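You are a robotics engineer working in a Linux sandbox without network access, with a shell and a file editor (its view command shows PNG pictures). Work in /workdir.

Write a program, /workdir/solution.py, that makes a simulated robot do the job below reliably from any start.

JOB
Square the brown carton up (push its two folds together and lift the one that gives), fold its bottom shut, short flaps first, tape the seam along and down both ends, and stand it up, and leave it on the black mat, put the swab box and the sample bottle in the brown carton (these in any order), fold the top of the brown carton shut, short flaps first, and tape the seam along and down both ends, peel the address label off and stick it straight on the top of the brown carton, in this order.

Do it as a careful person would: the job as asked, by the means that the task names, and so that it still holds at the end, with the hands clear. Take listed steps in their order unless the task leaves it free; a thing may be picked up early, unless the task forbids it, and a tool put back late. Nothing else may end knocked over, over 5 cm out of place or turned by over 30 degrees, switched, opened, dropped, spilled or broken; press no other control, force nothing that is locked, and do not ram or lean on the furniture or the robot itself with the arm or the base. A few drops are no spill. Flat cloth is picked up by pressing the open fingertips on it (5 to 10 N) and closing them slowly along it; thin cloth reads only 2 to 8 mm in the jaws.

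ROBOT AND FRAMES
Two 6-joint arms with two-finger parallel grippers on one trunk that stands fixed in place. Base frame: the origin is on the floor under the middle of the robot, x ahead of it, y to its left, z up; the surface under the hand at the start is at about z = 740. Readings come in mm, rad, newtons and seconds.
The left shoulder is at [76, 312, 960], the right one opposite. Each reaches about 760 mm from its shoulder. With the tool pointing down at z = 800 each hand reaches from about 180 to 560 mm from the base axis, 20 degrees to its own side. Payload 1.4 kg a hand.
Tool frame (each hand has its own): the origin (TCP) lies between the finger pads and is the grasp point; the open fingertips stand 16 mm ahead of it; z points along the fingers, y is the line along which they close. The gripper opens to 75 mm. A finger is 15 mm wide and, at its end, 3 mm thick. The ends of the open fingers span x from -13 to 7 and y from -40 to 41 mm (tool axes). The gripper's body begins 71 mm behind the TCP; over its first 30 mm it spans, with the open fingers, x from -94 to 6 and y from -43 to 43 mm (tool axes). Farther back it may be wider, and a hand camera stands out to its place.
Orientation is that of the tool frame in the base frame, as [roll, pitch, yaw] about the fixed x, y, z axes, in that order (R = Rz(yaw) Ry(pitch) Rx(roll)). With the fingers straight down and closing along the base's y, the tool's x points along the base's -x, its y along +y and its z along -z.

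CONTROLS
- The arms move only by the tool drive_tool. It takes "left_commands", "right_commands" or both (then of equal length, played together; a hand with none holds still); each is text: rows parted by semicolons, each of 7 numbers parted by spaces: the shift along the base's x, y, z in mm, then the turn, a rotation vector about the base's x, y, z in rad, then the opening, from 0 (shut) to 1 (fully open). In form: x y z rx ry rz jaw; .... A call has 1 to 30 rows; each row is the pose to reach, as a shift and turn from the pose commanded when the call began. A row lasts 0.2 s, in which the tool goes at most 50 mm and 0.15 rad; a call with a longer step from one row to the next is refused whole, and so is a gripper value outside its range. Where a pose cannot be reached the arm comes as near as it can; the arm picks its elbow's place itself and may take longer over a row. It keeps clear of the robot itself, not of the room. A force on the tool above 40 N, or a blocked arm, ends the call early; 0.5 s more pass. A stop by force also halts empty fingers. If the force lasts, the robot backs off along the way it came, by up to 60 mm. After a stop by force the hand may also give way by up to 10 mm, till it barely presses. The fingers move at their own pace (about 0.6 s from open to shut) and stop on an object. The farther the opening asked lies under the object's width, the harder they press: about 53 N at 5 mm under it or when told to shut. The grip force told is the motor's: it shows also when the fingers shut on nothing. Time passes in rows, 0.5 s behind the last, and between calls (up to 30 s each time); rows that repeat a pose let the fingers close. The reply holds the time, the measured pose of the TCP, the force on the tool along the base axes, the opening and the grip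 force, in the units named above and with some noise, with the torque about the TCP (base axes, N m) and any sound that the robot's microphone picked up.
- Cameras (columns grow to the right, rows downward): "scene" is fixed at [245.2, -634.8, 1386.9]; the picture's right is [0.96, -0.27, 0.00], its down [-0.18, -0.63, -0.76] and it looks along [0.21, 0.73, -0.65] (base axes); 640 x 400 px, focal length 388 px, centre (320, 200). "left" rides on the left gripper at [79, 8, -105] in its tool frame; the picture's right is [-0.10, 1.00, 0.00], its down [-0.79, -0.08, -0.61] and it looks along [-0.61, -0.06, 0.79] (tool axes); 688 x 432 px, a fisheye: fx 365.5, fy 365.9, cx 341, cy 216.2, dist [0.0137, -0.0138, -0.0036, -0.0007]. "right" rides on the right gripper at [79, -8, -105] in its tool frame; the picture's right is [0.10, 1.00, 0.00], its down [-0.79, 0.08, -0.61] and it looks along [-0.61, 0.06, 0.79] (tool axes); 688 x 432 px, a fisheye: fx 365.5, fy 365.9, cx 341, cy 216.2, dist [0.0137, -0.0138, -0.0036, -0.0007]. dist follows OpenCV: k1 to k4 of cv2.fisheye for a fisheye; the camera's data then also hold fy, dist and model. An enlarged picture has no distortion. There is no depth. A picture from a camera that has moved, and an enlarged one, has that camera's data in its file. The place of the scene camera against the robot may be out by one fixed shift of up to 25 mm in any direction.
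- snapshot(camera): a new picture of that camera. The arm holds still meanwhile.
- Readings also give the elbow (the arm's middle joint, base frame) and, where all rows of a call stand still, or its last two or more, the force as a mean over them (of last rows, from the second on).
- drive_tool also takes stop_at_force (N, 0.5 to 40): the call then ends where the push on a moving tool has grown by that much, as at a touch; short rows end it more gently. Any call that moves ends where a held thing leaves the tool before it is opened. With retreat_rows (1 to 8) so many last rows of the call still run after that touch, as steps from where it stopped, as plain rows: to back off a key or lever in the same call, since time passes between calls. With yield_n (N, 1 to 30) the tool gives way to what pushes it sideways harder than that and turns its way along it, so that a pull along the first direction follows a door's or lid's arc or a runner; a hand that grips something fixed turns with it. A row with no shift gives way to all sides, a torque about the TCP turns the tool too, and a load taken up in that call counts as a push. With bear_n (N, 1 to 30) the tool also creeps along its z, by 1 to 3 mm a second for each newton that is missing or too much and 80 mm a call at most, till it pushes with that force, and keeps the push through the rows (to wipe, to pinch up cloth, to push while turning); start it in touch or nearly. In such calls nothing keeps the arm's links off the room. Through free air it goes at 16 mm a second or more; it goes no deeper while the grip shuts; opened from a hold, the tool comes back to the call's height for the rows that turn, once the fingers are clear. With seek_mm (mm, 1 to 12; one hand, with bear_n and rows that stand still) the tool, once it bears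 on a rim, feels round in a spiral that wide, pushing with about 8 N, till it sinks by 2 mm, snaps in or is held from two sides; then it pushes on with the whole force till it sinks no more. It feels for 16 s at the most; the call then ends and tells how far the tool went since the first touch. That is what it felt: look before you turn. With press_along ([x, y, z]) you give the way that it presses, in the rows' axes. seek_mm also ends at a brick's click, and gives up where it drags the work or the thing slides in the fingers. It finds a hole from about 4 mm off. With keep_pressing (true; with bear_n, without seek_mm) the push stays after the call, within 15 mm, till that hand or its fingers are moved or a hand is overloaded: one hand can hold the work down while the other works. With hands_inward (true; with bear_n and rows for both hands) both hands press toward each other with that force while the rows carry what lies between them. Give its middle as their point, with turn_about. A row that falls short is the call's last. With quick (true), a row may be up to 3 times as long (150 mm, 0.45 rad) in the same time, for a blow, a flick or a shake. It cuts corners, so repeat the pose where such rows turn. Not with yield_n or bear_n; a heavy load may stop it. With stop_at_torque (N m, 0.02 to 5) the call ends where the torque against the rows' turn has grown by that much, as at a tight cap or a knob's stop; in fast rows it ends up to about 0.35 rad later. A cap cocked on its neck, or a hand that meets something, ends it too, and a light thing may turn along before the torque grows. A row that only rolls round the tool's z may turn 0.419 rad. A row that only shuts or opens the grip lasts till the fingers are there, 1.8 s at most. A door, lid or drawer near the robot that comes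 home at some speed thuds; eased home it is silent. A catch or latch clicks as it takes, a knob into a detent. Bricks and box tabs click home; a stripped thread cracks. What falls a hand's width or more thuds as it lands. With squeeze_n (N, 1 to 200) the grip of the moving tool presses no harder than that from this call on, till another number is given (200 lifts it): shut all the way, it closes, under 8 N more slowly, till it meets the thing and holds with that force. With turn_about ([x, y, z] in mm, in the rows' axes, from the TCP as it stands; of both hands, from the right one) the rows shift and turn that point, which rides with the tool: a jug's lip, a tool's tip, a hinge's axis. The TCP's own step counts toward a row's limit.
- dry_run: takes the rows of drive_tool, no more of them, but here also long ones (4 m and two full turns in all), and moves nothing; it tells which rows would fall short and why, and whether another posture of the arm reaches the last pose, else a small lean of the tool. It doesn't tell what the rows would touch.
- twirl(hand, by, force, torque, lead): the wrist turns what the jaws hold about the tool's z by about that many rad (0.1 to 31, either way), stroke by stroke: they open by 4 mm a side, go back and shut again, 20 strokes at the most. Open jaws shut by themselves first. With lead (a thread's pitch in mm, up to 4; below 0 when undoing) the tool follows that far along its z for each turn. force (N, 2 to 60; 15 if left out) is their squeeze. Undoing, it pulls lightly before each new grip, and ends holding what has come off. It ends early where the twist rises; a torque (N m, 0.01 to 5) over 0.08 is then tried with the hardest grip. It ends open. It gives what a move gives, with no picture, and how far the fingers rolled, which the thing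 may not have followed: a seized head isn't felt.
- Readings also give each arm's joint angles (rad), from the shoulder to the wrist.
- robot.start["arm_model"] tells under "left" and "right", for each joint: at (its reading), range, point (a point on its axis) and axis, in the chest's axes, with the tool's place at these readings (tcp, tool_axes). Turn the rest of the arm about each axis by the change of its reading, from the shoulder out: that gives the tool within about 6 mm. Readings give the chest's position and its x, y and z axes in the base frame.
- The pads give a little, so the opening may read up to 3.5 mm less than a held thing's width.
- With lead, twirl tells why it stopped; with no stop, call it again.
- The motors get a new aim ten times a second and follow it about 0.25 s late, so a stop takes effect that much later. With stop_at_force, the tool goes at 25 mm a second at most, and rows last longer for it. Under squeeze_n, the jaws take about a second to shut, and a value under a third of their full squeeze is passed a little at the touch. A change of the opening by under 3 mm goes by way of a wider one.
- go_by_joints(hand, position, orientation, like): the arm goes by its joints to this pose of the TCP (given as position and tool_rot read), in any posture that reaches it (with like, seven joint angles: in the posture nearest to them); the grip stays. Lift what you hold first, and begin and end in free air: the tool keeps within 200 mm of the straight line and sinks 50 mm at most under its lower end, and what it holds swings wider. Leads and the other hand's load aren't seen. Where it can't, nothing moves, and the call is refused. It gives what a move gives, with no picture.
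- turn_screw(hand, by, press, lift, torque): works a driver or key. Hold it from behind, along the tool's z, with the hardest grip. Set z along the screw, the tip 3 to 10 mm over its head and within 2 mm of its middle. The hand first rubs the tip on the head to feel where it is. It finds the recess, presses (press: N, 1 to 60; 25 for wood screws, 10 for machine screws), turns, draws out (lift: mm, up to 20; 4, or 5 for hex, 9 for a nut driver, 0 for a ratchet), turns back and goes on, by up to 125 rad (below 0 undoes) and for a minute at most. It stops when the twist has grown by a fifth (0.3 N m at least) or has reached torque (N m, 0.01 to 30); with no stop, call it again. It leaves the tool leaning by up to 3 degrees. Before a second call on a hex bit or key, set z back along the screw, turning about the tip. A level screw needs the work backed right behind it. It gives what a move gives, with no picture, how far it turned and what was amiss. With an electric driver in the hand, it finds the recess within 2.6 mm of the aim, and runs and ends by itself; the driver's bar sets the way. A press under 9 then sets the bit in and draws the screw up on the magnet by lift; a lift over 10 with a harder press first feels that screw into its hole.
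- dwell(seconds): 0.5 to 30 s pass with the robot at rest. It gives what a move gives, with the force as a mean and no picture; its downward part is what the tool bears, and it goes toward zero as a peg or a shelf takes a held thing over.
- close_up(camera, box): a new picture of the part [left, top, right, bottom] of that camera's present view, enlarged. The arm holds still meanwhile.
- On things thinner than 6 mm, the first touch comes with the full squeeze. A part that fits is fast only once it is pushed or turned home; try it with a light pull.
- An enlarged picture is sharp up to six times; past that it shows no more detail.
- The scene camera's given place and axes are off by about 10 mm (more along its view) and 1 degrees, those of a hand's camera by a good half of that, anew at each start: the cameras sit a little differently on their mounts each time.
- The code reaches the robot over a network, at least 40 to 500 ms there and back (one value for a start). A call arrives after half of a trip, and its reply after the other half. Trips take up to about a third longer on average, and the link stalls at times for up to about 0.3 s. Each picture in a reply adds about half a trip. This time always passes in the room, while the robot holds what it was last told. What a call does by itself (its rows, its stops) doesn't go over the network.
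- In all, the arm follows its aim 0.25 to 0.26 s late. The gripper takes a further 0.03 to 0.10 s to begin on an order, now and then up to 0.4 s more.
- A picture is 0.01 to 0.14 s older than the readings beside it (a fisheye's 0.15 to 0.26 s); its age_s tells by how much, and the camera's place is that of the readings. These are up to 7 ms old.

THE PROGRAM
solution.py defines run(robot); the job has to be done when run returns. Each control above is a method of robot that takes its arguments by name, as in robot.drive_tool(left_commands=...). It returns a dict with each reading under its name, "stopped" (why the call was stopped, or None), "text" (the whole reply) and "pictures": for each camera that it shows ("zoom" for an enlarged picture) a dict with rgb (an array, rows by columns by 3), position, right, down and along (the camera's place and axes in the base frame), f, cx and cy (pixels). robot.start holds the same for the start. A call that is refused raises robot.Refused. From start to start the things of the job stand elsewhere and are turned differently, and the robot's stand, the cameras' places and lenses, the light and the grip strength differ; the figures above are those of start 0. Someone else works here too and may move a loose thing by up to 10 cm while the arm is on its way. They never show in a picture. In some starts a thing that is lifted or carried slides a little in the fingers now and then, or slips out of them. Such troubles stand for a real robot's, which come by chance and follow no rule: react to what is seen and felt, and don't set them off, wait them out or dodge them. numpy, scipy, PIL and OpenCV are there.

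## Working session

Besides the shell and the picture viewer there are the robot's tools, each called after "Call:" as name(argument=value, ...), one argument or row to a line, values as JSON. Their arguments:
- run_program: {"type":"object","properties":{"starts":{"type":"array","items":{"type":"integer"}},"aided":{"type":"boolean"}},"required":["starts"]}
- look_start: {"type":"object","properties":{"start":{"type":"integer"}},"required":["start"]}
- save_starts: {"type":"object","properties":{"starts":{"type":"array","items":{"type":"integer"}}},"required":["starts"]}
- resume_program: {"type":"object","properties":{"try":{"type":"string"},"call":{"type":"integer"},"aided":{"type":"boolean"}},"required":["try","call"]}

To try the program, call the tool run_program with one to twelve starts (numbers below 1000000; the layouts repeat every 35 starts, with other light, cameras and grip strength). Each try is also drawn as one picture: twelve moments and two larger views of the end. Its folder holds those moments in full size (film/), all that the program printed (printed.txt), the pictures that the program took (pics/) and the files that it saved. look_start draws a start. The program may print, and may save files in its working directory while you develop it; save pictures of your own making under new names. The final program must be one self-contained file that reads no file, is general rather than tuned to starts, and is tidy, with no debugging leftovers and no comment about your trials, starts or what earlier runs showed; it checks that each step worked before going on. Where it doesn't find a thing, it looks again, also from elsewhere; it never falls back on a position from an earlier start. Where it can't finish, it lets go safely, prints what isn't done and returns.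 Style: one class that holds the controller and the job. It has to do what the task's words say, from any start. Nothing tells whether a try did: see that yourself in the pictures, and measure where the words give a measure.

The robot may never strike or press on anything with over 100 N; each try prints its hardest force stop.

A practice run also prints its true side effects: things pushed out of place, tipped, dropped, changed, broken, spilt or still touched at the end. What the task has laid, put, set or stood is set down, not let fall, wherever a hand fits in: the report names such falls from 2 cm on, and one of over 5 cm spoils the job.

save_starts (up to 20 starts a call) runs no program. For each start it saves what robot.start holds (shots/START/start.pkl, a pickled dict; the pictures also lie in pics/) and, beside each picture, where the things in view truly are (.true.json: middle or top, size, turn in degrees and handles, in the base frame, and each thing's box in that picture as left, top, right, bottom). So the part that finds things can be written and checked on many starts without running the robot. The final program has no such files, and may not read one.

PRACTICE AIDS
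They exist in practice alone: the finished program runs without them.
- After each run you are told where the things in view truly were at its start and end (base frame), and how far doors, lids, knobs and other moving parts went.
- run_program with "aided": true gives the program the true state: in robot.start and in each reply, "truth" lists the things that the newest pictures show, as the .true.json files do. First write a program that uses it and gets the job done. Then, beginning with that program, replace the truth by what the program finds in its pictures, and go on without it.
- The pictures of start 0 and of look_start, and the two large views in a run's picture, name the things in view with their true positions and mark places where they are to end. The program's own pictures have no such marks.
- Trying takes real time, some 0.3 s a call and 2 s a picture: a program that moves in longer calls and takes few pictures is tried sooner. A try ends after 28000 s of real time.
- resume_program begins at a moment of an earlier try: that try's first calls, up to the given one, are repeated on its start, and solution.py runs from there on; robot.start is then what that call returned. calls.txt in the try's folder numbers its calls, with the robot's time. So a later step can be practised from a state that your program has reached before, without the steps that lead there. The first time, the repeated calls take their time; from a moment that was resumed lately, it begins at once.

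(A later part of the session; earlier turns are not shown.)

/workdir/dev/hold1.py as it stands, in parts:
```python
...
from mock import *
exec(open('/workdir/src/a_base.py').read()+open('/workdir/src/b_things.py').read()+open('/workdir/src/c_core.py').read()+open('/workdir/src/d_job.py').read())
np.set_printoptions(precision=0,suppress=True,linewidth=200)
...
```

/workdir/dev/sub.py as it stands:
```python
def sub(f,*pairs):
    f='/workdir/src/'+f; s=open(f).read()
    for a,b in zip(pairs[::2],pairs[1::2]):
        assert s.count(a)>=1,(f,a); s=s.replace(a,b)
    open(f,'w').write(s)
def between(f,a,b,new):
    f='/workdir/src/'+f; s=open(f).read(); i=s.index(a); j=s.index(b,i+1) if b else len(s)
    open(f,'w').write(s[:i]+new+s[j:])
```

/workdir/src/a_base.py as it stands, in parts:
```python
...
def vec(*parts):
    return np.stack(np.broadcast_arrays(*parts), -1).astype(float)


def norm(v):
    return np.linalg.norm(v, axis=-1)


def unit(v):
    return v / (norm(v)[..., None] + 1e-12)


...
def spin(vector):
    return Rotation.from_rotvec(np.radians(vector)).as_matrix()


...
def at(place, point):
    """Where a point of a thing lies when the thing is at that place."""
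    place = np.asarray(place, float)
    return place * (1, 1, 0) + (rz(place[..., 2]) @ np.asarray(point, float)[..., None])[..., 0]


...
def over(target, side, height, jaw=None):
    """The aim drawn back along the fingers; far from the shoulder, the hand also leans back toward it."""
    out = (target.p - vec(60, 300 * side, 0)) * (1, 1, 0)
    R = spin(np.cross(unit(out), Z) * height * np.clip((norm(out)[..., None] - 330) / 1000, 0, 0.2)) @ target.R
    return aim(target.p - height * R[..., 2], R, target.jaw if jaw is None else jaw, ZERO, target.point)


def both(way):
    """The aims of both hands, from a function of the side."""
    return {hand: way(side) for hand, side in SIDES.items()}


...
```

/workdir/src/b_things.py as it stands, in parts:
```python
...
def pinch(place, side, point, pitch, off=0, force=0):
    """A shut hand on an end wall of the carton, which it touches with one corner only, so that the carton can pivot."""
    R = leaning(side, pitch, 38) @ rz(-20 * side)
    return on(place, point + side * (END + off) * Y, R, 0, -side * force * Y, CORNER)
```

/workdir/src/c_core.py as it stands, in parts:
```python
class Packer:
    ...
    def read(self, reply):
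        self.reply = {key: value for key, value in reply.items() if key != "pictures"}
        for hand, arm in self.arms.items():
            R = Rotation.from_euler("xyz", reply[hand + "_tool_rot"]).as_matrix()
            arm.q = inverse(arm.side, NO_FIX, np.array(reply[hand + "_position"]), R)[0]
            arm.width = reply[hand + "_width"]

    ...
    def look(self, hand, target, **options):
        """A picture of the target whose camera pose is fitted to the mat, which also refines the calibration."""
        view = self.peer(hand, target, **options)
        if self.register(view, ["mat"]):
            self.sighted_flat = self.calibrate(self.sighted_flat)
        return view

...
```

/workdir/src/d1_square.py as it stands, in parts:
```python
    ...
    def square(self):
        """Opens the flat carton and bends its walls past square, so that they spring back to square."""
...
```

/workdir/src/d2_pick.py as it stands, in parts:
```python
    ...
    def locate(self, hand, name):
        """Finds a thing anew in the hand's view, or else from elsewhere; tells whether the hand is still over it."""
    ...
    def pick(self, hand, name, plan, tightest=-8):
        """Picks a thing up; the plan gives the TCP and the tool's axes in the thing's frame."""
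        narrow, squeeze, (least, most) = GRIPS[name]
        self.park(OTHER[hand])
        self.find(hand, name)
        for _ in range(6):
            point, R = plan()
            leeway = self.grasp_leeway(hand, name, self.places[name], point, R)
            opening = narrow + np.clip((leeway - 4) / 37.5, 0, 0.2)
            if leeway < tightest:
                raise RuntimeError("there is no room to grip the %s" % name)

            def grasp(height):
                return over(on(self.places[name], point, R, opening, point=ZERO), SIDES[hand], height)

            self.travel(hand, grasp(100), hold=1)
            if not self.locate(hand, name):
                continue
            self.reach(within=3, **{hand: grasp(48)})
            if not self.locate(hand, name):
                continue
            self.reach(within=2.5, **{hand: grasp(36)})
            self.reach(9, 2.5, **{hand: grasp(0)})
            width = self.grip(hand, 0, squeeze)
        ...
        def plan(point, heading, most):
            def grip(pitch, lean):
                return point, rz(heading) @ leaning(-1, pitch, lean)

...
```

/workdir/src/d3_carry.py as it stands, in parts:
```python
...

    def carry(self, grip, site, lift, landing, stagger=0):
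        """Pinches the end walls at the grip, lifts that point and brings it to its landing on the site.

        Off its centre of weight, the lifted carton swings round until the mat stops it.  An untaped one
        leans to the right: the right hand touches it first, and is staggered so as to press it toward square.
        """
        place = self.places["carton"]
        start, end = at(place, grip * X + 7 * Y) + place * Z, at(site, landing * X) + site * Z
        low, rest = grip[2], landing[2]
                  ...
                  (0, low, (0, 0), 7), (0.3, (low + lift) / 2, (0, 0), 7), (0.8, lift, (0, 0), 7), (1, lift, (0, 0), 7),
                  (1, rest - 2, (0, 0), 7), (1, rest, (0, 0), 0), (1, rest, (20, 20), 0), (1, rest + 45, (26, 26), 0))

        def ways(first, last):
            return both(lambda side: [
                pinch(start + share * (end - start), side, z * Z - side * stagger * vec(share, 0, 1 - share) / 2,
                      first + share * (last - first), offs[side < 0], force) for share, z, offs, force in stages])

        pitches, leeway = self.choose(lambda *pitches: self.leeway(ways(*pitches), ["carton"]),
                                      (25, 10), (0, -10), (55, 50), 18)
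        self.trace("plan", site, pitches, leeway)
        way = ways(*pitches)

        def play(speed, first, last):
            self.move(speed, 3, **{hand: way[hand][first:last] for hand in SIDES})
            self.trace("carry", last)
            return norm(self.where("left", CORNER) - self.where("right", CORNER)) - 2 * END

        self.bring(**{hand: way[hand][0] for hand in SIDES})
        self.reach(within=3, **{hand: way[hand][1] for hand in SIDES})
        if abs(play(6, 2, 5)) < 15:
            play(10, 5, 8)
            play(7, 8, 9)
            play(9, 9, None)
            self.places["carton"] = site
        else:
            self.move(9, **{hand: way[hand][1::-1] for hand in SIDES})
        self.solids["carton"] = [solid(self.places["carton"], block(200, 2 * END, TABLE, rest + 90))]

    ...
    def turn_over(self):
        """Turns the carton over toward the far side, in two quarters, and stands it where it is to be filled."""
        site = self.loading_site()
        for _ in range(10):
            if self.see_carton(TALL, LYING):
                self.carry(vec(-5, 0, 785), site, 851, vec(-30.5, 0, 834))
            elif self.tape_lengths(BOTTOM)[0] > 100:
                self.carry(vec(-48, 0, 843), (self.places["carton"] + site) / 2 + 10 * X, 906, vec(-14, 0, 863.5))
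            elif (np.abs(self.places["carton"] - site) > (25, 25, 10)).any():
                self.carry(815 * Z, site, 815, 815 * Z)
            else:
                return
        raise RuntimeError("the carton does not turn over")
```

```bash
cd /workdir; cat src/d6_load.py src/d7_label.py; cat src/z_dev.py src/hook.py; cat dev/strip.py; cat logs res
```

```text
    # ------------------------------------------------------------------------- filling

    @staticmethod
    def stowing(name, place, pitch, low, high):
        """The way of the left hand with a thing, from above the carton's flaps down to its floor."""
        if name == "box":
            stages = ((6, 980, high), (14, 886, (low + high) / 2), (22, 826, low), (22, 786, low))
            return [on(place, vec(x, 1.2 * pitch, z + 0.1 * low), ry(-tilt) @ rz(-90) @ leaning(1, pitch, 0), point=ZERO)
                    for x, z, tilt in stages]
        stages = ((-20, 1008, 1), (-28, 919, 0.5), (-35, 874, 0), (-35, 824, 0))
        return [on(place, vec(x, 0, z), leaning(1, pitch + share * (high - pitch), 0), point=ZERO)
                for x, z, share in stages]

    def stowing_leeway(self, name, *settings):
        return 4.5 * np.min([self.joints("left", target)[1] for target in self.stowing(name, *settings)], 0)

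    def loading_site(self):
        """The free place on the mat, nearest to the taping site, where the left hand reaches down into the carton."""
        mat = self.places["mat"]

        def leeway(x, y, yaw):
            site = vec(x, y, yaw)
            overhang = np.maximum(mat[0] - 66 - x, y - mat[1] - 85)
            return np.min([self.site_leeway(site) - 5, self.stowing_leeway("box", site, 0, 18, 34), 25 - 0.6 * overhang,
                           self.stowing_leeway("bottle", site, 10, 0, 34)], 0)

        site, leeway = self.choose(leeway, self.places["carton"], (mat[0] - 90, mat[1] - 85, -12),
                                   (mat[0] + 66, mat[1] + 120, 8))
        self.trace("plan", site, leeway)
        return site

    def plan_grip(self, name, free):
        """The left hand's grip on the box or the bottle, and its leeway; unless free, one that suits the carton."""
        place, (off, height) = self.places[name], HANDLES[name]
        toward = wrap(atan(place[1] - 300, place[0] - 60) - place[2])

        def grip(heading, pitch, lean, along):
            return vec(along * cos(heading), along * sin(heading), height), rz(heading) @ leaning(1, pitch, lean)

        def plan(heading, pitch, turn, lean, along):
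            return self.choose(lambda *settings: self.grasp_leeway("left", name, place, *grip(*settings)),
                               (heading, pitch, 0, off), (heading - turn, 0, -lean, off - 1.8 * along),
                               (heading + turn, 60 if free else 12, lean, off + along), 12)

        if name == "bottle":
            plans = [plan(toward, 10, 100, 0, 0)]
        else:
            plans = [plan(heading, 0, 0, 16 * free, 26 * free)
                     for heading in sorted((0, 180), key=lambda heading: abs(wrap(heading - toward)))]
        settings, leeway = max(plans, key=lambda plan: min(plan[1], 10))
        self.trace("plan", name, free, settings, leeway)
        return grip(*settings), leeway

    def fetch(self, *names):
        """Moves to a handier spot what stands on the mat, or cannot be gripped upright where it stands."""
        for name in names:
            self.find("left", name)
            on_mat = (2 * np.abs(self.places[name] - self.places["mat"])[:2] < MAT_SIZE).all()
            if on_mat or self.plan_grip(name, False)[1] < 3:
                self.pick("left", name, lambda: self.plan_grip(name, True)[0])
                self.put("left", self.near_spot())

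    def inside(self, name):
        """Looks down into the carton; tells whether the thing's colour shows there."""
        place = self.places["carton"]
        view = self.look("left", at(place, 790 * Z), distance=(300, 400), steep=(76, 88))
        opening = project(view.eye, at(place, block(140, 200, BOTTOM, BOTTOM)[:4])).astype(np.int32)
        within = cv2.fillConvexPoly(np.zeros((HEIGHT, WIDTH), np.uint8), opening, 1) > 0
        count = (evidence(view, "green" if name == "box" else "shaded blue")[within] > 0).sum()
        self.trace("inside", [view], [("brown", TALL, 1)], place, count)
        return count > 150

    def stow(self, name):
        """Puts a thing down in the carton."""
        if name not in self.solids and self.inside(name):
            return
        self.fetch(name)
        self.pick("left", name, lambda: self.plan_grip(name, False)[0], -2)
        place, pitch = self.places["carton"], np.degrees(np.arcsin(-self.arms["left"].held[2][2, 0]))
        tilts, leeway = self.choose(lambda *tilts: self.stowing_leeway(name, place, pitch, *tilts),
                                    (10, 20), (8, 10), (22, 40))
        self.trace("plan", tilts, leeway)
        way = self.stowing(name, place, pitch, *tilts)
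        self.travel("left", way[0])
        for target in way[:3]:
            self.reach(15, 3, left=target)
            self.trace("stow")
        self.lower("left", shifted(way[3], 2 * Z))
        self.trace("down", self.lag("left"))
        self.release("left", 0.72 if name == "box" else 0.66)
        self.move(15, 1, left=way[2::-1])
        self.trace("out")
        if not self.inside(name):
            raise RuntimeError("the %s is not in the carton" % name)

    def near_spot(self):
        """A free spot for what the left hand holds, where it can be taken again with an upright grip."""
        mat, (name, point, R) = self.places["mat"], self.arms["left"].held
        upright = rz(atan(R[1, 1], R[0, 1]) - 90) @ leaning(1, 8, 0)

        def leeway(x, y, yaw):
            place = vec(x, y, yaw)
            return np.min([self.free_spot(name, place) - 10]
                          + [self.grasp_leeway("left", name, place, point, axes) for axes in (R, upright)], 0)

        spot, leeway = self.choose(leeway, (430, mat[1] + 305, 0), (280, mat[1] + 245, -180), (520, mat[1] + 340, 180))
        self.trace("plan", spot, leeway)
        return spot

    # ------------------------------------------------------------------------- labelling

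    def peel(self):
        """Takes the label by the end that stands off its feeder, and draws it off upward.

        The shut fingers point at the feeder's edge, so that the label bends up there and is not kinked.
        """
        def stops(pitch, heading, across):
            x, z = -10 * sin(pitch), 10 * cos(pitch) + 2
            stages = ((-80, 70, 0.4), (-45, 15, 0.4), (-38, 0, 0.4), (x - 1, 1, 0.4), (x, z, 0.15), (x, z, 0),
                      (52, 113, 0), (15, 150, 0))
            return [on(self.places["label"], at(vec(FEEDER_EDGE, across, heading), vec(x, 0, 815 + z)),
                       rz(heading) @ leaning(1, pitch, 0) @ rz(-90), jaw) for x, z, jaw in stages]

        self.park("right")
        for _ in range(4):
            settings, leeway = self.choose(lambda *settings: self.leeway({"left": stops(*settings)}, ["label"]),
                                           (58, 0, 0), (38, 0, -24), (66, 14, 0), 12)
            self.trace("plan", settings, leeway)
            self.travel("left", stops(*settings)[0], hold=1)
            if self.locate("left", "label"):
                break
        else:
            raise RuntimeError("the label does not stay in its place")
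        way = stops(*settings)
        self.move(15, left=way[1])
        self.reach(10, left=way[2])
        self.reach(6, left=way[3])
        self.trace("at label")
        self.move(2, 1, left=way[4])
        self.trace("half")
        self.drive({"left": [self.arms["left"].ordered] * 4}, {"left": [0.1, 0.05, 0.02, 0]}, 4, squeeze_n=200)
        self.trace("shut")
        self.arms["left"].cargo = grid((-20, 20), [0], (35, 65, 95), [24])
        self.move(7, left=way[6:])
        self.trace("peeled")

    def see_label(self):
        """How the label hangs in the left hand, as the right camera sees it: its offset, its free length, its turn."""
        arm, pose = self.arms["left"], self.pose("left")
        view = self.look("right", self.where("left", 125 * Z), distance=(250, 350), steep=(45, 75), inward=(55, 110))

        def corners(x):
            across, free, turn, droop = np.moveaxis(x[..., None], -2, 0)
            sheet = vec(np.array([-1, 1, 1, -1] * 2) * LABEL_SIZE[1] / 2, 0, free * np.array([0, 0, 1, 1] * 2))
            sheet = sheet @ back(rx(droop[..., 0]) @ ry(turn[..., 0])) + across[..., None] * X
            return pose.p + (TIP + sheet) @ pose.R.T

        found = climb(lambda x: cover(view, "white", project(view.eye, corners(x))[:, None]),
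                      vec(0, 100, 0, 0), (40, 15, 25, 25), self.rng)[0]
        share = fill([view], [("white", corners(found), 1)], ZERO)[0]
        self.trace("held label", [view], [("white", corners(found), 1)], ZERO, found, share)
        if share < 0.6:
            arm.cargo = arm.cargo[:0]
            raise RuntimeError("the label is not in the hand")
        return found[:3]

    def pad(self, side, y, z=0, force=0):
        """Shut fingertips over the middle line of the carton's top."""
        return on(self.places["carton"], vec(0, y, TOP + z), leaning(side, 12, 40), 0, -force * Z)

    def stick(self):
        """Lowers the label on the top, free end first; the right hand presses that, and the left one slips off."""
        place, R = self.places["carton"], rz(-90) @ leaning(1, 62, 0) @ rz(-90)
        hover = on(place, vec(0, 10, TOP + 100), R, 0)
        self.travel("left", hover)
        self.reach(left=hover)
        across, free, turn = self.see_label()

        def tips(z, out=0, jaw=0):
            y = np.sqrt(free ** 2 - min(z, 62) ** 2 * (out == 0)) - LABEL_SIZE[0] / 2 - 2 + out
            return on(place, vec(0, y, TOP + z), R @ ry(-turn), jaw, point=TIP + across * X)

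        self.travel("right", self.pad(-1, -75, 70))
        self.reach(10, left=tips(78))
        self.move(5, 2, left=[tips(z) for z in (62, 48, 34, 20, 9)])
        self.trace("label down")
        self.reach(within=3, right=self.pad(-1, -28, 22))
        self.move(6, 3, right=[self.pad(-1, -28), self.pad(-1, -28, force=10)])
        self.release("left", 0.12)
        self.move(5, left=[tips(z, out, 0.12) for z, out in ((10, 14), (12, 29), (15, 49), (35, 74))])
        self.move(8, right=[self.pad(-1, -28), self.pad(-1, -28, 45)])
        self.trace("label free")

    def smooth(self):
        """Presses the label's middle, then wipes it toward both ends at once, so that the carton is not dragged."""
        self.bring(left=self.pad(1, 70, 45), right=self.pad(-1, -28, 45))
        self.reach(within=3, right=self.pad(-1, 0, 15))
        self.move(5, right=[self.pad(-1, 0, z, force) for z, force in ((0, 0), (0, 10), (0, 10), (0, 0), (15, 0))])
        self.reach(within=3, **both(lambda side: self.pad(side, 20 * side, 15)))
        stroke = ((20, 0, 0), (20, 0, 8), (54, 0, 8), (54, 0, 0), (60, 45, 0))
        self.move(5, 1, **both(lambda side: [self.pad(side, y * side, z, force) for y, z, force in stroke]))

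    def label_on_top(self):
        """Looks at the carton; gives the label's place in the carton's frame, or None if it is not on the top."""
        self.see_carton(SHUT)
        carton, shape = self.places["carton"], [("white", block(*LABEL_SIZE[::-1], TOP, TOP), 1)]
        place = self.fit(self.views, shape, carton, (50, 60, 40))[0]
        self.trace("label", self.views, shape, place, (place - carton) @ rz(carton[2]), fill(self.views, shape, place))
        off = (place - carton) @ rz(carton[2])
        return off if fill(self.views, shape, place)[0] > 0.6 and (np.abs(off[:2]) < (45, 60)).all() else None

    def label(self):
        left = self.arms["left"]
        if not len(left.cargo) and self.label_on_top() is None:
            self.peel()
        if len(left.cargo):
            self.stick()
        self.smooth()
        off = self.label_on_top()
        if off is None or (np.abs(off) > (33, 44, 8)).any():
            raise RuntimeError("the label does not lie straight on the top")



# ================================================================ DEV
import sys, pickle, time, traceback
np.set_printoptions(precision=1, suppress=True, linewidth=200)
_call = Packer.call
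SHAPES['mat'] = [('dark', block(*MAT_SIZE, MAT_TOP, MAT_TOP), 1)]
def _dcall(self, control, **a):
    self.n += 1; q0 = [x.q for x in self.arms.values()]
    try: r = _call(self, control, **a)
    except Exception as e:
        print('   REFUSED', self.n, control, str(e)[:200]); raise
    for t in r.get('truth') or []: self.T[t['name']] = dict(t, n=self.n)
    known = ('stops so far', 'time', 'left_', 'right_', 'chest', 'left joints allow', 'right joints allow', 'taken')
    for l in r['text'].split('\n'):
        if l and not l.startswith(known) and 'times; it has' not in l and 'heard: rip' != l.strip(): print('   [%d] %s' % (self.n, l[:230]), *([fmt(x) for x in q0 + [a.q for a in self.arms.values()]] if not l.startswith('heard') else []))
    return r
Packer.call = _dcall
def rel(self, p):
    """true base position -> my frame"""
    M = self.T['black mat']['top']; p = np.array(p, float)
    return at(self.places['mat'], p - (M[0], M[1], 0))
def tplace(self, name, off=(0, 0, 0), dyaw=0):
    t = self.T.get(name)
    if t is None or 'black mat' not in self.T: return np.full(3, np.nan)
    p = rel(self, np.array(t['centre']) + rz(t['yaw']) @ np.array(off, float))
    return vec(p[0], p[1], wrap(t['yaw'] + dyaw + self.places['mat'][2]))
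def draw(self, views, shapes, name, scale=.5):
    ims = []
    for v in views:
        im = v.rgb[..., ::-1].clip(0, 255).astype('u1').copy(); im[v.hidden] = im[v.hidden] // 2 + np.array([40, 0, 40], 'u1')
        for shape, place in shapes:
            for k, c, w in (SHAPES[shape] if isinstance(shape, str) else shape):
                if w > 0: cv2.polylines(im, [cv2.convexHull(project(v.eye, at(place, c)).clip(-3e3, 3e3).round().astype('i4'))], True, (0, 255, 0), 1, cv2.LINE_AA)
        ims.append(cv2.resize(im[20:520, 60:940], None, fx=scale, fy=scale, interpolation=cv2.INTER_AREA))
    while len(ims) > 4 and len(ims) % 4: ims.append(ims[0] * 0)
    cv2.imwrite(name + '.jpg', np.vstack([np.hstack(ims[i:i + 4]) for i in range(0, len(ims), 4)]))
def dsave(self, name):
    d = {k: v for k, v in self.__dict__.items() if k not in ('robot', 'views')}
    d['arms'] = {h: {k: v for k, v in vars(a).items() if k != 'lens'} for h, a in self.arms.items()}
    d['lensinfo'] = self.lensinfo
    pickle.dump(d, open(name + '.pkl', 'wb'))
def dload(robot, path):
    d = pickle.load(open(path, 'rb')); self = Packer.__new__(Packer); self.__dict__.update(d); self.robot = robot; self.taped = d.get('taped'); self.droop = d.get('droop', 0.)
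    self.arms = {h: SimpleNamespace(**a) for h, a in d['arms'].items()}
    for h, p in d['lensinfo'].items():
        self.arms[h].lens = cv2.fisheye.initUndistortRectifyMap(np.array([[p['f'], 0, p['cx']], [0, p['fy'], p['cy']], [0, 0, 1]]), np.array(p['dist'], float), np.eye(3), np.array([[FOCAL, 0, MIDDLE[0]], [0, FOCAL, MIDDLE[1]], [0, 0, 1]]), (WIDTH, HEIGHT), cv2.CV_32FC1)
    return self
def cstate(self):
    o = []
    for n, t in sorted(self.T.items()):
        if n.startswith('brown carton ') and 'now' in t and n.split()[2] + n.split()[3] != 'rightwall' and n.split()[2] + n.split()[3] != 'backwall' and (abs(t['now']) > 2.5):
            o.append(''.join(x[0] for x in n.split()[2:4]).upper() + ('=' if t.get('n') == self.n else '~') + '%d' % t['now'])
    t = self.T.get('address label')
    if t and t.get('n') == self.n and 'gun' in self.places and self.n > 300 and len(self.arms['left'].cargo) + (abs(t['centre'][2] - 815) > 1): o = ['L', fmt(rel(self, t['centre'])), 'y%d t%d' % (t['yaw'], t['tilt']), fmt(t['foot_top_z'])]
    t = self.T.get('red tape gun')
    if t and t.get('n') == self.n and t['centre'][2] > 800: o.insert(0, 'G%s y%d t%d' % (fmt(rel(self, t['centre'])), t['yaw'], t['tilt']))
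    t = self.T.get('brown carton')
    return ('C%s%s y%d t%d ' % ('=' if t.get('n') == self.n else '~', rel(self, t['centre']).round().astype(int), t['yaw'], t['tilt']) if t else '') + ' '.join(o)
def fmt(x):
    if isinstance(x, (np.ndarray, list, tuple)): return '(' + ' '.join(fmt(y) for y in x) + ')'
    return '%.0f' % x if isinstance(x, (float, np.floating)) and abs(x) > 3 else '%.1f' % x if isinstance(x, (float, np.floating)) else str(x)
def keep(self, tag, views, place):
    V = [dict(hand=v.hand, eye=v.eye, png=cv2.imencode('.jpg', v.rgb.clip(0, 255).astype('u1'), [1, 97, 7, 0x111111])[1], hidden=np.packbits(v.hidden),
              off=[float(np.median((t - u)[200:300, 400:600])) for t, u in zip(tones_of(v.rgb.astype('f4')), v.tones.astype('f4'))]) for v in views]
    T = {n: (t, rel(self, t.get('centre') or t.get('top'))) for n, t in self.T.items() if 'black mat' in self.T and (t.get('centre') or t.get('top'))}
    pickle.dump(dict(V=V, T=T, place=place, n=self.n, mat=self.places['mat']), open('k%02d_%s.pkl' % (self.sheet, tag.replace(' ', '_')), 'wb'))
def tones_of(rgb):
    tone = np.log(cv2.GaussianBlur(rgb, (0, 0), 0.9) + 2); return tone[..., 0] - tone[..., 1], tone[..., 1] - tone[..., 2], tone.mean(2)
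def unkeep(path):
    d = pickle.load(open(path, 'rb')); V = []
    for v in d['V']:
        rgb = cv2.imdecode(v['png'], 1).astype('f4'); r, y, l = (t - np.float32(o) for t, o in zip(tones_of(rgb), v['off']))
        V.append(SimpleNamespace(hand=v['hand'], eye=v['eye'], rgb=rgb.astype('u1'), tones=np.array([r, y, l], 'f2'), hidden=np.unpackbits(v['hidden']).reshape(HEIGHT, WIDTH) > 0, maps={}, sums={}))
    d['V'] = V; return SimpleNamespace(**d)
def trace(self, tag, *a):
    if a and isinstance(a[0], list) and isinstance(a[0][0], SimpleNamespace):
        self.sheet = getattr(self, 'sheet', 0) + 1
        draw(self, a[0], [(a[1], a[2]), ('mat', self.places['mat'])], 'v%02d_%s' % (self.sheet, tag.replace(' ', '_'))); keep(self, tag, a[0], a[2]); a = a[2:]
        print(self.n, tag, *map(fmt, a), cstate(self) if 'black mat' in self.T else ''); return
    if tag in ('site', 'drag', 'plan'): print(self.n, tag, *map(fmt, a)); return
    print(self.n, tag, *map(fmt, a), *('%s%s F%s' % (h[0], fmt(self.where(h)), fmt(np.round(self.reply[h + '_ft_force']).astype(int))) for h in SIDES), cstate(self) if 'black mat' in self.T else '')
Packer.trace = trace
_move = Packer.move
FINE = False
def _dmove(self, speed=30, hold=0, **ways):
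    if not FINE: return _move(self, speed, hold, **ways)
    ways = {h: w if isinstance(w, list) else [w] for h, w in ways.items()}; heard = ''
    for k in range(max(map(len, ways.values()))):
        heard += _move(self, speed, hold, **{h: w[min(k, len(w) - 1)] for h, w in ways.items()}); self.trace('  fine')
    return heard
Packer.move = _dmove
_travel = Packer.travel
PATHS = False
def _dtravel(self, hand, *a, **k):
    marks = _travel(self, hand, *a, **k)
    if PATHS:
        print(self.n, 'travel', hand, 'lag', fmt(self.lag(hand)), 'F', fmt(np.array(self.reply[hand + '_ft_force'])), cstate(self))
        for p, q in zip(marks, marks[1:]):
            Q = np.linspace(p, q, 9); pose = self.pose(hand, Q); print('     ', fmt(q), fmt((pose.p + pose.R @ TIP)[[4, 8]]), fmt(self.room(hand, Q)))
    return marks
Packer.travel = _dtravel
RESUME, FIRST, LAST = None, 0, 99
def _attempt(action):
    try: action()
    except Exception as e:
        print('TROUBLE', '<'.join(f.name for f in traceback.extract_tb(e.__traceback__)[:0:-1] if f.name not in ('<lambda>','go')), repr(e)[:150]); _attempt.n += 1
        if not isinstance(e, RuntimeError): print(*traceback.format_exc().splitlines()[-7:], sep='\n')
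        return False
    return True
_attempt.n = 0
Packer.attempt = staticmethod(_attempt)
def run(robot):
    sys.stdout = open('log.txt', 'w', buffering=1); t0 = time.process_time()
    if RESUME: self = dload(robot, RESUME)
    else:
        self = Packer(robot); self.n = 0; self.T = {t['name']: t for t in robot.start.get('truth') or []}
        self.lensinfo = {h: {k: v for k, v in robot.start['pictures'][h].items() if k != 'rgb'} for h in SIDES}
    PREP
    def wrapped(k, name, step):
        def go():
            step(); dsave(self, 'step%d' % k); print('DONE', k, name, 'call', self.n, 'time', self.reply['time'])
            if k == 0: surveyed(self)
        return name, go
    steps = [wrapped(k, *s) for k, s in enumerate(self.steps()) if FIRST <= k <= LAST]
    Packer.steps = lambda self: steps
    self.work()
    print('END calls', self.n, 'cpu %.0f' % (time.process_time() - t0), 'time', self.reply['time'], 'troubles', _attempt.n, 'MB', __import__('resource').getrusage(0).ru_maxrss // 1024)
def surveyed(self):
    V = self.views
    S = [(n, self.places[n]) for n in ('mat', 'flat', 'gun', 'box', 'bottle', 'label')]; draw(self, V, S, 'survey')
    if 'black mat' not in self.T: return
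    o = ['mat' + fmt(self.places['mat'] - vec(*self.T['black mat']['top'][:2], 0)), 'flat' + fmt(self.places['flat'] - tplace(self, 'brown carton', (70, 0, 0), 90)), 'apex', *[fmt((a.apexes - project(a.mount, APEXES)).ravel()) if a.apexes is not None else None for a in self.arms.values()]]
    for n, tn, dy in (('gun', 'red tape gun', 0), ('box', 'swab box', 0), ('bottle', 'sample bottle', 0), ('label', 'address label', 90)):
        p = self.places[n]; e = p - tplace(self, tn, dyaw=dy); e[2] = wrap(e[2], 180 if n == 'box' else 360) * (n != 'bottle'); o.append(n + fmt(e))
    print(*o)
import ast, glob, re
src = ''.join(open(f).read() for f in sorted(glob.glob('/workdir/src/[a-e]*_*.py')))
lines = src.split('\n'); drop = set()
for node in ast.walk(ast.parse(src)):
    if isinstance(node, (ast.Expr, ast.Assign)):
        text = lines[node.lineno - 1].strip()
        if text.startswith(('self.trace(', 'self.reply = ')) or text.endswith('# dev'): drop |= set(range(node.lineno, node.end_lineno + 1))
out = '\n'.join(l for k, l in enumerate(lines, 1) if k not in drop)
ast.parse(out); open('/workdir/solution.py', 'w').write(out)
#!/bin/bash
# logs of the newest run's starts
N0=$(ls -d /workdir/runs/* | sort -V | tail -1 | sed 's/.*\///; s/_.*//'); N0=${R:-$N0}
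for d in $(ls -d /workdir/runs/${N0}_* | sort -V); do echo "== ${d##*/}"; cat $d/log.txt | grep -E "${G:-.}" | sed -E 's/[BFLR]B[=~](89|90) ?//g; s/ t90//; s/LW~[0-9]+ ?//' | cut -c1-${W:-220} | tail -${N:-60}; done
#!/bin/bash
# res RUN FIRST [LAST]: dev build that resumes from the checkpoint before step FIRST of that run ("-" = from the start)
cd /workdir
if [ "$1" = - ]; then P=None; F=0; else D=$(ls -d runs/$1* | head -1); P="'/workdir/$D/step$(($2-1)).pkl'"; F=$2; python3 -c "
import pickle; print('${D##*/}','call',pickle.load(open($P,'rb'))['n'])"; fi
sed -e "1s|.*|RESUME, FIRST, LAST = $P, $F, ${3:-99}|" -e "s|PREP|${PREP:-pass}|" src/hook.py > /tmp/hook.py; ./build /tmp/hook.py
```

```bash
cd /workdir; for d in runs/100_* runs/099_*; do echo "== ${d##*/}"; awk '/DONE 6/{f=1} /DONE 7/{f=0} f' $d/log.txt | grep -E "carry (5|8|9)" | sed -E 's/[BFLR]B[=~][0-9]+ ?//g; s/LW~[0-9]+ ?//; s/[BFLR]T[=~]-?[0-9]+ ?//g' | head -3 | cut -c1-150; done 2>/dev/null | head -100
```

```text
== 100_start47
251 carry 5 l(411 27 844) F(-1 8 1) r(425 -179 845) F(2 -8 -1) C=[389 -76 864] y-88 t90 LW=88 
252 carry 8 l(447 41 906) F(-3 7 -1) r(461 -165 907) F(-2 -6 0) C=[482 -60 910] y-88 t143 LW=88 
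253 carry 9 l(447 41 863) F(-1 8 2) r(462 -165 864) F(1 -6 2) C=[473 -60 887] y-88 t180 LW=88 
== 100_start51
241 carry 5 l(431 30 846) F(-1 6 0) r(450 -177 844) F(-1 -7 -2) C=[413 -76 864] y-86 t90 LW=89 
242 carry 8 l(469 41 906) F(-3 6 -1) r(474 -167 905) F(-2 -6 -1) C=[500 -63 907] y-91 t140 LW=89 
243 carry 9 l(470 41 864) F(0 8 2) r(474 -167 863) F(0 -6 2) C=[500 -63 892] y-91 t148 LW=89 
== 100_start52
211 carry 5 l(416 43 846) F(0 7 2) r(435 -164 844) F(0 -8 0) C=[397 -62 863] y-87 t90 LW=90 
212 carry 8 l(454 54 906) F(-3 7 -1) r(471 -152 906) F(-3 -6 -1) C=[488 -47 917] y-86 t155 LW=90 
213 carry 9 l(455 53 864) F(-1 6 2) r(471 -153 864) F(1 -6 2) C=[480 -49 887] y-87 t180 LW=90 
== 100_start53
226 carry 5 l(370 39 846) F(0 6 0) r(381 -167 845) F(1 -6 0) C=[350 -64 864] y-85 t91 LW=87 
227 carry 8 l(407 40 905) F(-3 6 -1) r(415 -168 905) F(-3 -6 0) C=[433 -62 915] y-85 t159 LW=87 
228 carry 9 l(407 39 863) F(-1 6 1) r(415 -168 863) F(0 -7 1) C=[427 -62 896] y-86 t159 LW=87 
== 100_start56
251 carry 5 l(410 56 845) F(-4 8 0) r(450 -147 845) F(2 -8 -2) C=[402 -49 864] y-78 t90 LW=87 
252 carry 8 l(454 71 906) F(-3 6 0) r(487 -133 908) F(0 -6 0) C=[498 -26 910] y-80 t143 LW=87 
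253 carry 9 l(454 70 863) F(-4 8 1) r(486 -134 863) F(1 -7 1) C=[487 -27 887] y-80 t180 LW=87 
== 100_start59
296 carry 5 l(387 71 845) F(-2 8 1) r(420 -133 844) F(2 -6 -1) C=[376 -34 864] y-81 t90 LW=89 
297 carry 8 l(430 73 908) F(-2 5 0) r(463 -131 907) F(-2 -5 0) C=[474 -23 909] y-80 t139 LW=89 
298 carry 9 l(431 73 865) F(-1 6 2) r(464 -131 866) F(2 -6 3) C=[477 -23 888] y-80 t143 LW=89 
== 100_start61
308 carry 5 l(374 54 846) F(0 8 0) r(379 -153 845) F(0 -7 -2) C=[349 -48 864] y-88 t90 LW=88 
309 carry 8 l(411 50 907) F(-4 6 0) r(415 -158 906) F(-2 -4 0) C=[439 -53 908] y-88 t143 LW=88 
310 carry 9 l(413 50 864) F(0 6 1) r(417 -157 863) F(0 -6 2) C=[446 -52 883] y-88 t137 LW=88 
== 100_start63
214 carry 5 l(409 50 845) F(-2 8 0) r(444 -155 845) F(0 -7 1) C=[400 -55 864] y-80 t90 LW=88 
215 carry 8 l(449 65 908) F(-3 5 0) r(481 -141 907) F(-3 -6 -1) C=[493 -32 913] y-79 t146 LW=88 
216 carry 9 l(449 63 864) F(0 7 4) r(481 -142 863) F(3 -6 2) C=[484 -35 887] y-80 t180 LW=88 
== 100_start65
235 carry 5 l(410 42 846) F(-3 8 0) r(426 -164 845) F(2 -7 0) C=[390 -61 864] y-84 t90 LW=87 
236 carry 8 l(448 51 906) F(-3 5 -1) r(464 -155 908) F(-3 -5 -1) C=[482 -49 915] y-83 t149 LW=87 
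237 carry 9 l(448 51 863) F(-1 8 4) r(464 -155 865) F(0 -7 2) C=[474 -49 887] y-83 t180 LW=87 
== 100_start66
433 carry 5 l(357 65 845) F(1 9 2) r(372 -143 843) F(1 -9 0) C=[337 -39 863] y-87 t91 LW=87 
434 carry 8 l(394 66 904) F(-4 7 0) r(408 -142 904) F(-2 -6 -1) C=[427 -34 916] y-86 t159 LW=87 
435 carry 9 l(395 66 863) F(-2 6 3) r(407 -142 861) F(0 -6 3) C=[420 -35 887] y-86 t180 LW=87 
== 100_start67
== 100_start69
327 carry 5 l(422 67 843) F(-3 7 0) r(468 -135 844) F(1 -6 1) C=[420 -39 863] y-78 t90 LW=87 
328 carry 8 l(464 82 906) F(-4 5 -1) r(503 -120 908) F(-3 -7 -2) C=[511 -14 911] y-79 t147 LW=87 
329 carry 9 l(464 82 862) F(0 6 1) r(503 -120 864) F(2 -6 1) C=[498 -15 893] y-79 t174 LW=87 
== 099_start24
343 carry 5 l(379 88 845) F(0 7 0) r(411 -116 844) F(1 -8 0) C=[366 -16 864] y-83 t90 LW=87 
344 carry 8 l(427 81 915) F(-2 0 0) r(451 -103 913) F(-3 0 0) C=[438 -15 887] y-62 t180 LW=87 
345 carry 9 l(431 71 887) F(-2 1 9) r(451 -92 890) F(2 -1 10) C=[438 -14 887] y-62 t180 LW=87 
== 099_start25
322 carry 5 l(415 31 844) F(-1 6 0) r(428 -176 844) F(2 -7 -1) C=[393 -73 864] y-88 t90 LW=87 
323 carry 8 l(445 35 905) F(0 5 0) r(449 -173 905) F(-2 -4 0) C=[477 -69 909] y-90 t144 LW=87 
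324 carry 9 l(445 34 862) F(-1 6 3) r(451 -174 863) F(0 -7 2) C=[468 -69 887] y-90 t180 LW=87 
== 099_start26
266 carry 5 l(365 47 845) F(-1 8 0) r(373 -160 845) F(3 -7 -1) C=[341 -56 864] y-88 t90 LW=87 
267 carry 8 l(407 47 906) F(-4 5 0) r(416 -161 906) F(-2 -4 -1) C=[438 -55 912] y-86 t147 LW=87 
268 carry 9 l(406 46 863) F(0 6 1) r(415 -161 863) F(1 -6 0) C=[426 -56 888] y-87 t179 LW=87 
== 099_start27
245 carry 5 l(413 46 847) F(0 6 0) r(415 -160 845) F(0 -6 -1) C=[387 -56 864] y-90 t90 LW=89 
246 carry 8 l(452 52 907) F(-3 6 -1) r(457 -155 908) F(-2 -4 -1) C=[480 -50 904] y-88 t134 LW=89 
247 carry 9 l(454 51 865) F(1 7 2) r(458 -155 864) F(1 -7 1) C=[487 -50 882] y-88 t136 LW=89 
== 099_start28
531 carry 5 l(397 58 845) F(-3 7 1) r(434 -147 844) F(0 -8 0) C=[390 -49 864] y-80 t90 LW=88 
532 carry 8 l(441 68 906) F(-4 7 -1) r(475 -138 906) F(-3 -7 -1) C=[485 -29 914] y-79 t154 LW=88 
533 carry 9 l(442 67 863) F(-3 7 2) r(475 -138 863) F(-1 -6 2) C=[478 -31 887] y-80 t180 LW=88 
== 099_start29
254 carry 5 l(396 43 846) F(-3 9 0) r(408 -164 844) F(1 -6 0) C=[373 -61 865] y-89 t90 LW=90 
255 carry 8 l(439 48 907) F(-4 6 -1) r(450 -159 906) F(-3 -6 0) C=[476 -54 905] y-86 t134 LW=90 
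256 carry 9 l(439 48 864) F(0 8 3) r(449 -159 863) F(-1 -8 1) C=[467 -54 896] y-87 t160 LW=90 
== 099_start30
== 099_start31
357 carry 5 l(347 83 846) F(-2 7 0) r(359 -127 844) F(2 -7 -1) C=[326 -22 864] y-88 t90 LW=87 
358 carry 8 l(389 77 907) F(-2 6 0) r(399 -132 906) F(-2 -5 -2) C=[423 -25 909] y-87 t143 LW=87 
359 carry 9 l(388 77 864) F(-1 6 2) r(400 -132 863) F(0 -6 3) C=[412 -26 887] y-88 t180 LW=87 
== 099_start32
300 carry 5 l(404 33 847) F(-2 7 2) r(423 -173 846) F(2 -6 -1) C=[385 -70 864] y-83 t90 LW=87 
301 carry 8 l(443 46 908) F(-3 6 0) r(462 -160 908) F(-2 -6 -1) C=[477 -52 916] y-81 t150 LW=87 
302 carry 9 l(443 46 865) F(0 6 3) r(462 -160 864) F(1 -7 3) C=[469 -54 887] y-82 t180 LW=87 
== 099_start33
224 carry 5 l(414 30 845) F(-2 9 1) r(428 -177 844) F(0 -7 -1) C=[392 -74 864] y-86 t90 LW=89 
225 carry 8 l(451 45 907) F(-4 6 -1) r(466 -162 907) F(-4 -6 0) C=[488 -56 902] y-85 t131 LW=89 
226 carry 9 l(452 45 864) F(-2 6 2) r(465 -162 863) F(1 -6 2) C=[490 -56 890] y-86 t145 LW=89 
== 099_start34
271 carry 5 l(392 79 847) F(0 5 -1) r(421 -126 845) F(1 -6 -1) C=[377 -25 864] y-84 t90 LW=88 
272 carry 8 l(436 77 908) F(-4 6 -1) r(465 -128 908) F(-3 -4 -1) C=[476 -20 912] y-81 t138 LW=88 
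273 carry 9 l(436 77 864) F(-4 5 0) r(465 -128 865) F(-1 -4 1) C=[467 -22 887] y-81 t180 LW=88 
== 099_start6
231 carry 5 l(372 44 845) F(1 6 0) r(370 -164 845) F(-1 -7 0) C=[343 -57 864] y-95 t90 LW=89 
232 carry 8 l(409 37 906) F(-2 6 1) r(408 -170 906) F(-2 -6 -1) C=[431 -66 914] y-93 t159 LW=89 
233 carry 9 l(412 37 863) F(1 6 3) r(406 -170 863) F(0 -6 2) C=[428 -66 887] y-93 t180 LW=89 
```

```bash
cd /workdir; cat > /tmp/e1.py <<'EOF'
exec(open('/workdir/dev/sub.py').read())
sub('a_base.py', '''    """The aim drawn back along the fingers; far from the shoulder, the hand also leans back toward it."""
    out = (target.p - vec(60, 300 * side, 0)) * (1, 1, 0)
    R = spin(np.cross(unit(out), Z) * height * np.clip((norm(out)[..., None] - 330) / 1000, 0, 0.2)) @ target.R
''', '''    """The aim drawn back along the fingers; far from the shoulder, an upright hand also leans back toward it."""
    out = (target.p - vec(60, 300 * side, 0)) * (1, 1, 0)
    lean = height * np.clip((norm(out) - 330) / 1000, 0, 0.2) * np.interp(-target.R[..., 2, 2], (0.7, 0.95), (0, 1))
    R = spin(np.cross(unit(out), Z) * lean[..., None]) @ target.R
''')
sub('d2_pick.py', '''        for _ in range(6):
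            point, R = plan()
''', '''        for count in range(8):
            point, R = plan()
''', '''            if leeway < tightest:
                raise RuntimeError("there is no room to grip the %s" % name)
''', '''            if leeway < tightest:
                if count > 2:
                    raise RuntimeError("there is no room to grip the %s" % name)
                self.look(hand, at(self.places[name], 770 * Z), steep=(60, 88), novelty=25)
                self.locate(hand, name)
                continue
''')
between('d3_carry.py', '    def carry(self', '        pitches, leeway = self.choose', '''    def carry(self, grip, site, lift, landing, stagger=0, roll=0):
        """Pinches the end walls at the grip, lifts that point and brings it to its landing on the site.

        Off its centre of weight, the lifted carton swings round until the mat stops it, or it hangs free; then
        it is rolled home over its lowest edge.  An untaped one leans to the right: the right hand touches it
        first, and is staggered so as to press it toward square.
        """
        place = self.places["carton"]
        start, end = at(place, grip * X + 7 * Y) + place * Z, at(site, landing * X) + site * Z
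        low, rest = grip[2], landing[2]
        arc = [(-roll * behind, rest + roll * above - 2) for behind, above in ((1, 0.53), (0.62, 0.46), (0.29, 0.29), (0, 0))]
        stages = [(0, 0, z, offs, 0) for z, offs in ((low + 45, (16, 36)), (low, (11, 23)), (low, (11, 0)), (low, (0, 0)))]
        stages += [(share, -roll * share, z, (0, 0), 7) for share, z in ((0, low), (0.3, (low + lift) / 2), (0.8, lift), (1, lift))]
        stages += [(1, x, z, (0, 0), 7) for x, z in (arc if roll else arc[-1:])]
        stages += [(1, 0, z, (off, off), 0) for z, off in ((rest, 0), (rest, 20), (rest + 45, 26))]

        def ways(first, last):
            return both(lambda side: [
                pinch(start + share * (end - start), side, vec(x, 0, z) - side * stagger * vec(share, 0, 1 - share) / 2,
                      first + share * (last - first), offs[side < 0], force) for share, x, z, offs, force in stages])

''')
sub('d3_carry.py', '''            play(7, 8, 9)
            play(9, 9, None)
''', '''            play(7, 8, -3)
            play(9, -3, None)
''', '''"""Turns the carton over toward the far side, in two quarters, and stands it where it is to be filled."""''',
'''"""Turns the carton over toward the far side, and stands it where it is to be filled."""''',
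'''self.carry(vec(-48, 0, 843), (self.places["carton"] + site) / 2 + 10 * X, 906, vec(-14, 0, 863.5))''',
'''self.carry(vec(-42, 0, 830), site, 902, vec(42, 0, 828), roll=115)''')
EOF
python3 /tmp/e1.py; cat dev/sub.py; cat dev/lay.py | head -50; ls runs | tail -14; ls runs/100_start59 | tr '\n' ' '
```

```text
def sub(f,*pairs):
    f='/workdir/src/'+f; s=open(f).read()
    for a,b in zip(pairs[::2],pairs[1::2]):
        assert s.count(a)>=1,(f,a); s=s.replace(a,b)
    open(f,'w').write(s)
def between(f,a,b,new):
    f='/workdir/src/'+f; s=open(f).read(); i=s.index(a); j=s.index(b,i+1) if b else len(s)
    open(f,'w').write(s[:i]+new+s[j:])
exec(open("/workdir/dev/ld.py").read())
import json
def truth(n):
    T={}
    for f in sorted(glob.glob('/workdir/shots/%d/pics/*.true.json'%n)):
        j=json.load(open(f))
        for t in (j if isinstance(j,list) else j.get('things',[])): T[t['name']]=t
    return T
def lay(n):
    T=truth(n); P=Packer(Mock(n)); P.trace=lambda *a:None; P.n=0; P.T={}
    M=T.get('black mat'); P.places['mat']=vec(*M['top'][:2],0); P.furnish()
    for k,tn,dy in (('gun','red tape gun',0),('box','swab box',0),('bottle','sample bottle',0),('label','address label',90)):
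        t=T.get(tn)
        if t: P.note(k,vec(*t['centre'][:2],wrap(t['yaw']+dy) if k!='bottle' else 0))
        elif k=='gun': P.note(k,P.places['mat']+(29,-310,5))
    t=T.get('brown carton') or dict(centre=[M['top'][0]-5,M['top'][1]+70,0],yaw=-90); P.places['flat']=vec(*(np.array(t['centre'])+rz(t['yaw'])@vec(70,0,0))[:2],wrap(t['yaw']+90))
    P.homes={"gun":P.places["gun"]}; return P
if __name__=='__main__':
    for n in range(35):
        try: P=lay(n)
        except Exception as e: print(n,repr(e)); continue
        m=P.places['mat']; print(n,fmt(m[:2]),*[k[:3]+fmt(P.places[k]) for k in('flat','gun','box','bottle','label') if k in P.places])
099_start34
099_start6
100_start47
100_start51
100_start52
100_start53
100_start56
100_start59
100_start61
100_start63
100_start65
100_start66
100_start67
100_start69
calls.txt film film.png k01_locate_box.pkl k02_locate_box.pkl k03_lying_tube.pkl k04_lying_tube.pkl k05_lying_tube.pkl k06_lying_tube.pkl k07_lying_tube.pkl k08_locate_gun.pkl k09_locate_gun.pkl k10_lying_tube.pkl k11_standing_tube.pkl k12_see.pkl k13_see.pkl k14_see.pkl k15_see.pkl k16_locate_gun.pkl k17_locate_gun.pkl k18_held_gun.pkl k19_see.pkl k20_see.pkl k21_see.pkl k22_see.pkl k23_locate_box.pkl k24_locate_box.pkl k25_inside.pkl k26_locate_bottle.pkl k27_locate_bottle.pkl k28_inside.pkl k29_see.pkl k30_see.pkl k31_see.pkl k32_see.pkl k33_see.pkl k34_locate_gun.pkl k35_locate_gun.pkl k36_held_gun.pkl k37_see.pkl k38_see.pkl k39_locate_gun.pkl k40_locate_gun.pkl k41_held_gun.pkl k42_see.pkl k43_see.pkl k44_label.pkl k45_locate_label.pkl k46_held_label.pkl k47_see.pkl k48_label.pkl k49_locate_gun.pkl k50_locate_gun.pkl k51_locate_gun.pkl log.txt pics printed.txt solution.py step0.pkl step1.pkl step10.pkl step11.pkl step12.pkl step13.pkl step14.pkl step15.pkl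 step2.pkl step3.pkl step4.pkl step5.pkl step6.pkl step7.pkl step8.pkl step9.pkl survey.jpg v01_locate_box.jpg v02_locate_box.jpg v03_lying_tube.jpg v04_lying_tube.jpg v05_lying_tube.jpg v06_lying_tube.jpg v07_lying_tube.jpg v08_locate_gun.jpg v09_locate_gun.jpg v10_lying_tube.jpg v11_standing_tube.jpg v12_see.jpg v13_see.jpg v14_see.jpg v15_see.jpg v16_locate_gun.jpg v17_locate_gun.jpg v18_held_gun.jpg v19_see.jpg v20_see.jpg v21_see.jpg v22_see.jpg v23_locate_box.jpg v24_locate_box.jpg v25_inside.jpg v26_locate_bottle.jpg v27_locate_bottle.jpg v28_inside.jpg v29_see.jpg v30_see.jpg v31_see.jpg v32_see.jpg v33_see.jpg v34_locate_gun.jpg v35_locate_gun.jpg v36_held_gun.jpg v37_see.jpg v38_see.jpg v39_locate_gun.jpg v40_locate_gun.jpg v41_held_gun.jpg v42_see.jpg v43_see.jpg v44_label.jpg v45_locate_label.jpg v46_held_label.jpg v47_see.jpg v48_label.jpg v49_locate_gun.jpg v50_locate_gun.jpg v51_locate_gun.jpg 
```

```bash
cd /workdir; for s in 59 69; do echo == $s; grep -nE "tape \(|TROUBLE|DONE (5|6|11|12)" runs/100_start$s/log.txt | cut -c1-200; done; grep -h "plan tape" runs/100_*/log.txt runs/099_*/log.txt | awk '{print $4,$5,$6}' | sort | uniq -c | sort -k4 | tr '\n' ';'
```

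```text
== 59
87:DONE 5 fold the short bottom flaps call 179 time 389.1
142:282 plan tape (202 44 0)
143:284 plan tape (206 44 28)
144:287 plan tape (206 44 44)
145:DONE 6 fold and tape the long bottom flaps call 287 time 638.2
148:291 plan tape (204 44 44)
161:314 plan tape (0 0 0)
204:DONE 11 fold the short top flaps call 393 time 857.5
263:501 plan tape (206 44 0)
264:504 plan tape (206 44 24)
265:506 plan tape (206 44 26)
266:TROUBLE check_tape<close RuntimeError('the tape does not cover the seam and both ends')
300:577 plan tape (206 44 0)
301:579 plan tape (206 44 32)
302:DONE 12 fold and tape the long top flaps call 579 time 1272.6
== 69
59:DONE 5 fold the short bottom flaps call 138 time 271.5
113:240 plan tape (204 44 28)
114:242 plan tape (204 44 28)
115:245 plan tape (204 44 28)
116:TROUBLE check_tape<close RuntimeError('the tape does not cover the seam and both ends')
150:317 plan tape (202 42 0)
151:319 plan tape (204 42 44)
152:DONE 6 fold and tape the long bottom flaps call 319 time 663.6
155:323 plan tape (204 42 44)
168:345 plan tape (0 0 0)
219:DONE 11 fold the short top flaps call 445 time 909.5
277:555 plan tape (200 44 0)
278:557 plan tape (202 44 8)
279:559 plan tape (202 44 44)
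280:DONE 12 fold and tape the long top flaps call 559 time 1164.3
      1 (12 0 0);      1 (20 0 0);      1 (200 42 0);      1 (202 44 0);      1 (204 42 0);      1 (206 2 0);      1 (206 42 0);      1 (30 0 0);      1 (6 0 0);      2 (16 0 0);      2 (202 38 0);      3 (200 44 0);      3 (202 42 0);      5 (204 44 0);     12 (206 44 0);     17 (0 0 0);      1 (206 44 16);      1 (202 44 18);      1 (206 44 2);      1 (206 44 22);      1 (204 44 24);      1 (206 44 24);      1 (202 44 26);      1 (206 44 26);      2 (206 44 28);      3 (204 44 28);      2 (206 44 30);      3 (206 44 32);      1 (202 38 34);      1 (206 42 34);      1 (206 44 34);      1 (202 44 36);      1 (206 44 36);      1 (206 42 38);      1 (202 44 4);      1 (204 44 4);      3 (206 44 4);      1 (206 44 40);      1 (202 14 42);      1 (202 44 42);      1 (204 44 42);      1 (200 44 44);      1 (204 30 44);      1 (204 6 44);      1 (206 38 44);      1 (206 42 44);      2 (202 42 44);      2 (202 44 44);      4 (204 42 44);      6 (204 44 44);     21 (206 44 44);      1 (204 44 6);      1 (206 44 6);      1 (200 42 8);      1 (202 44 8);
```

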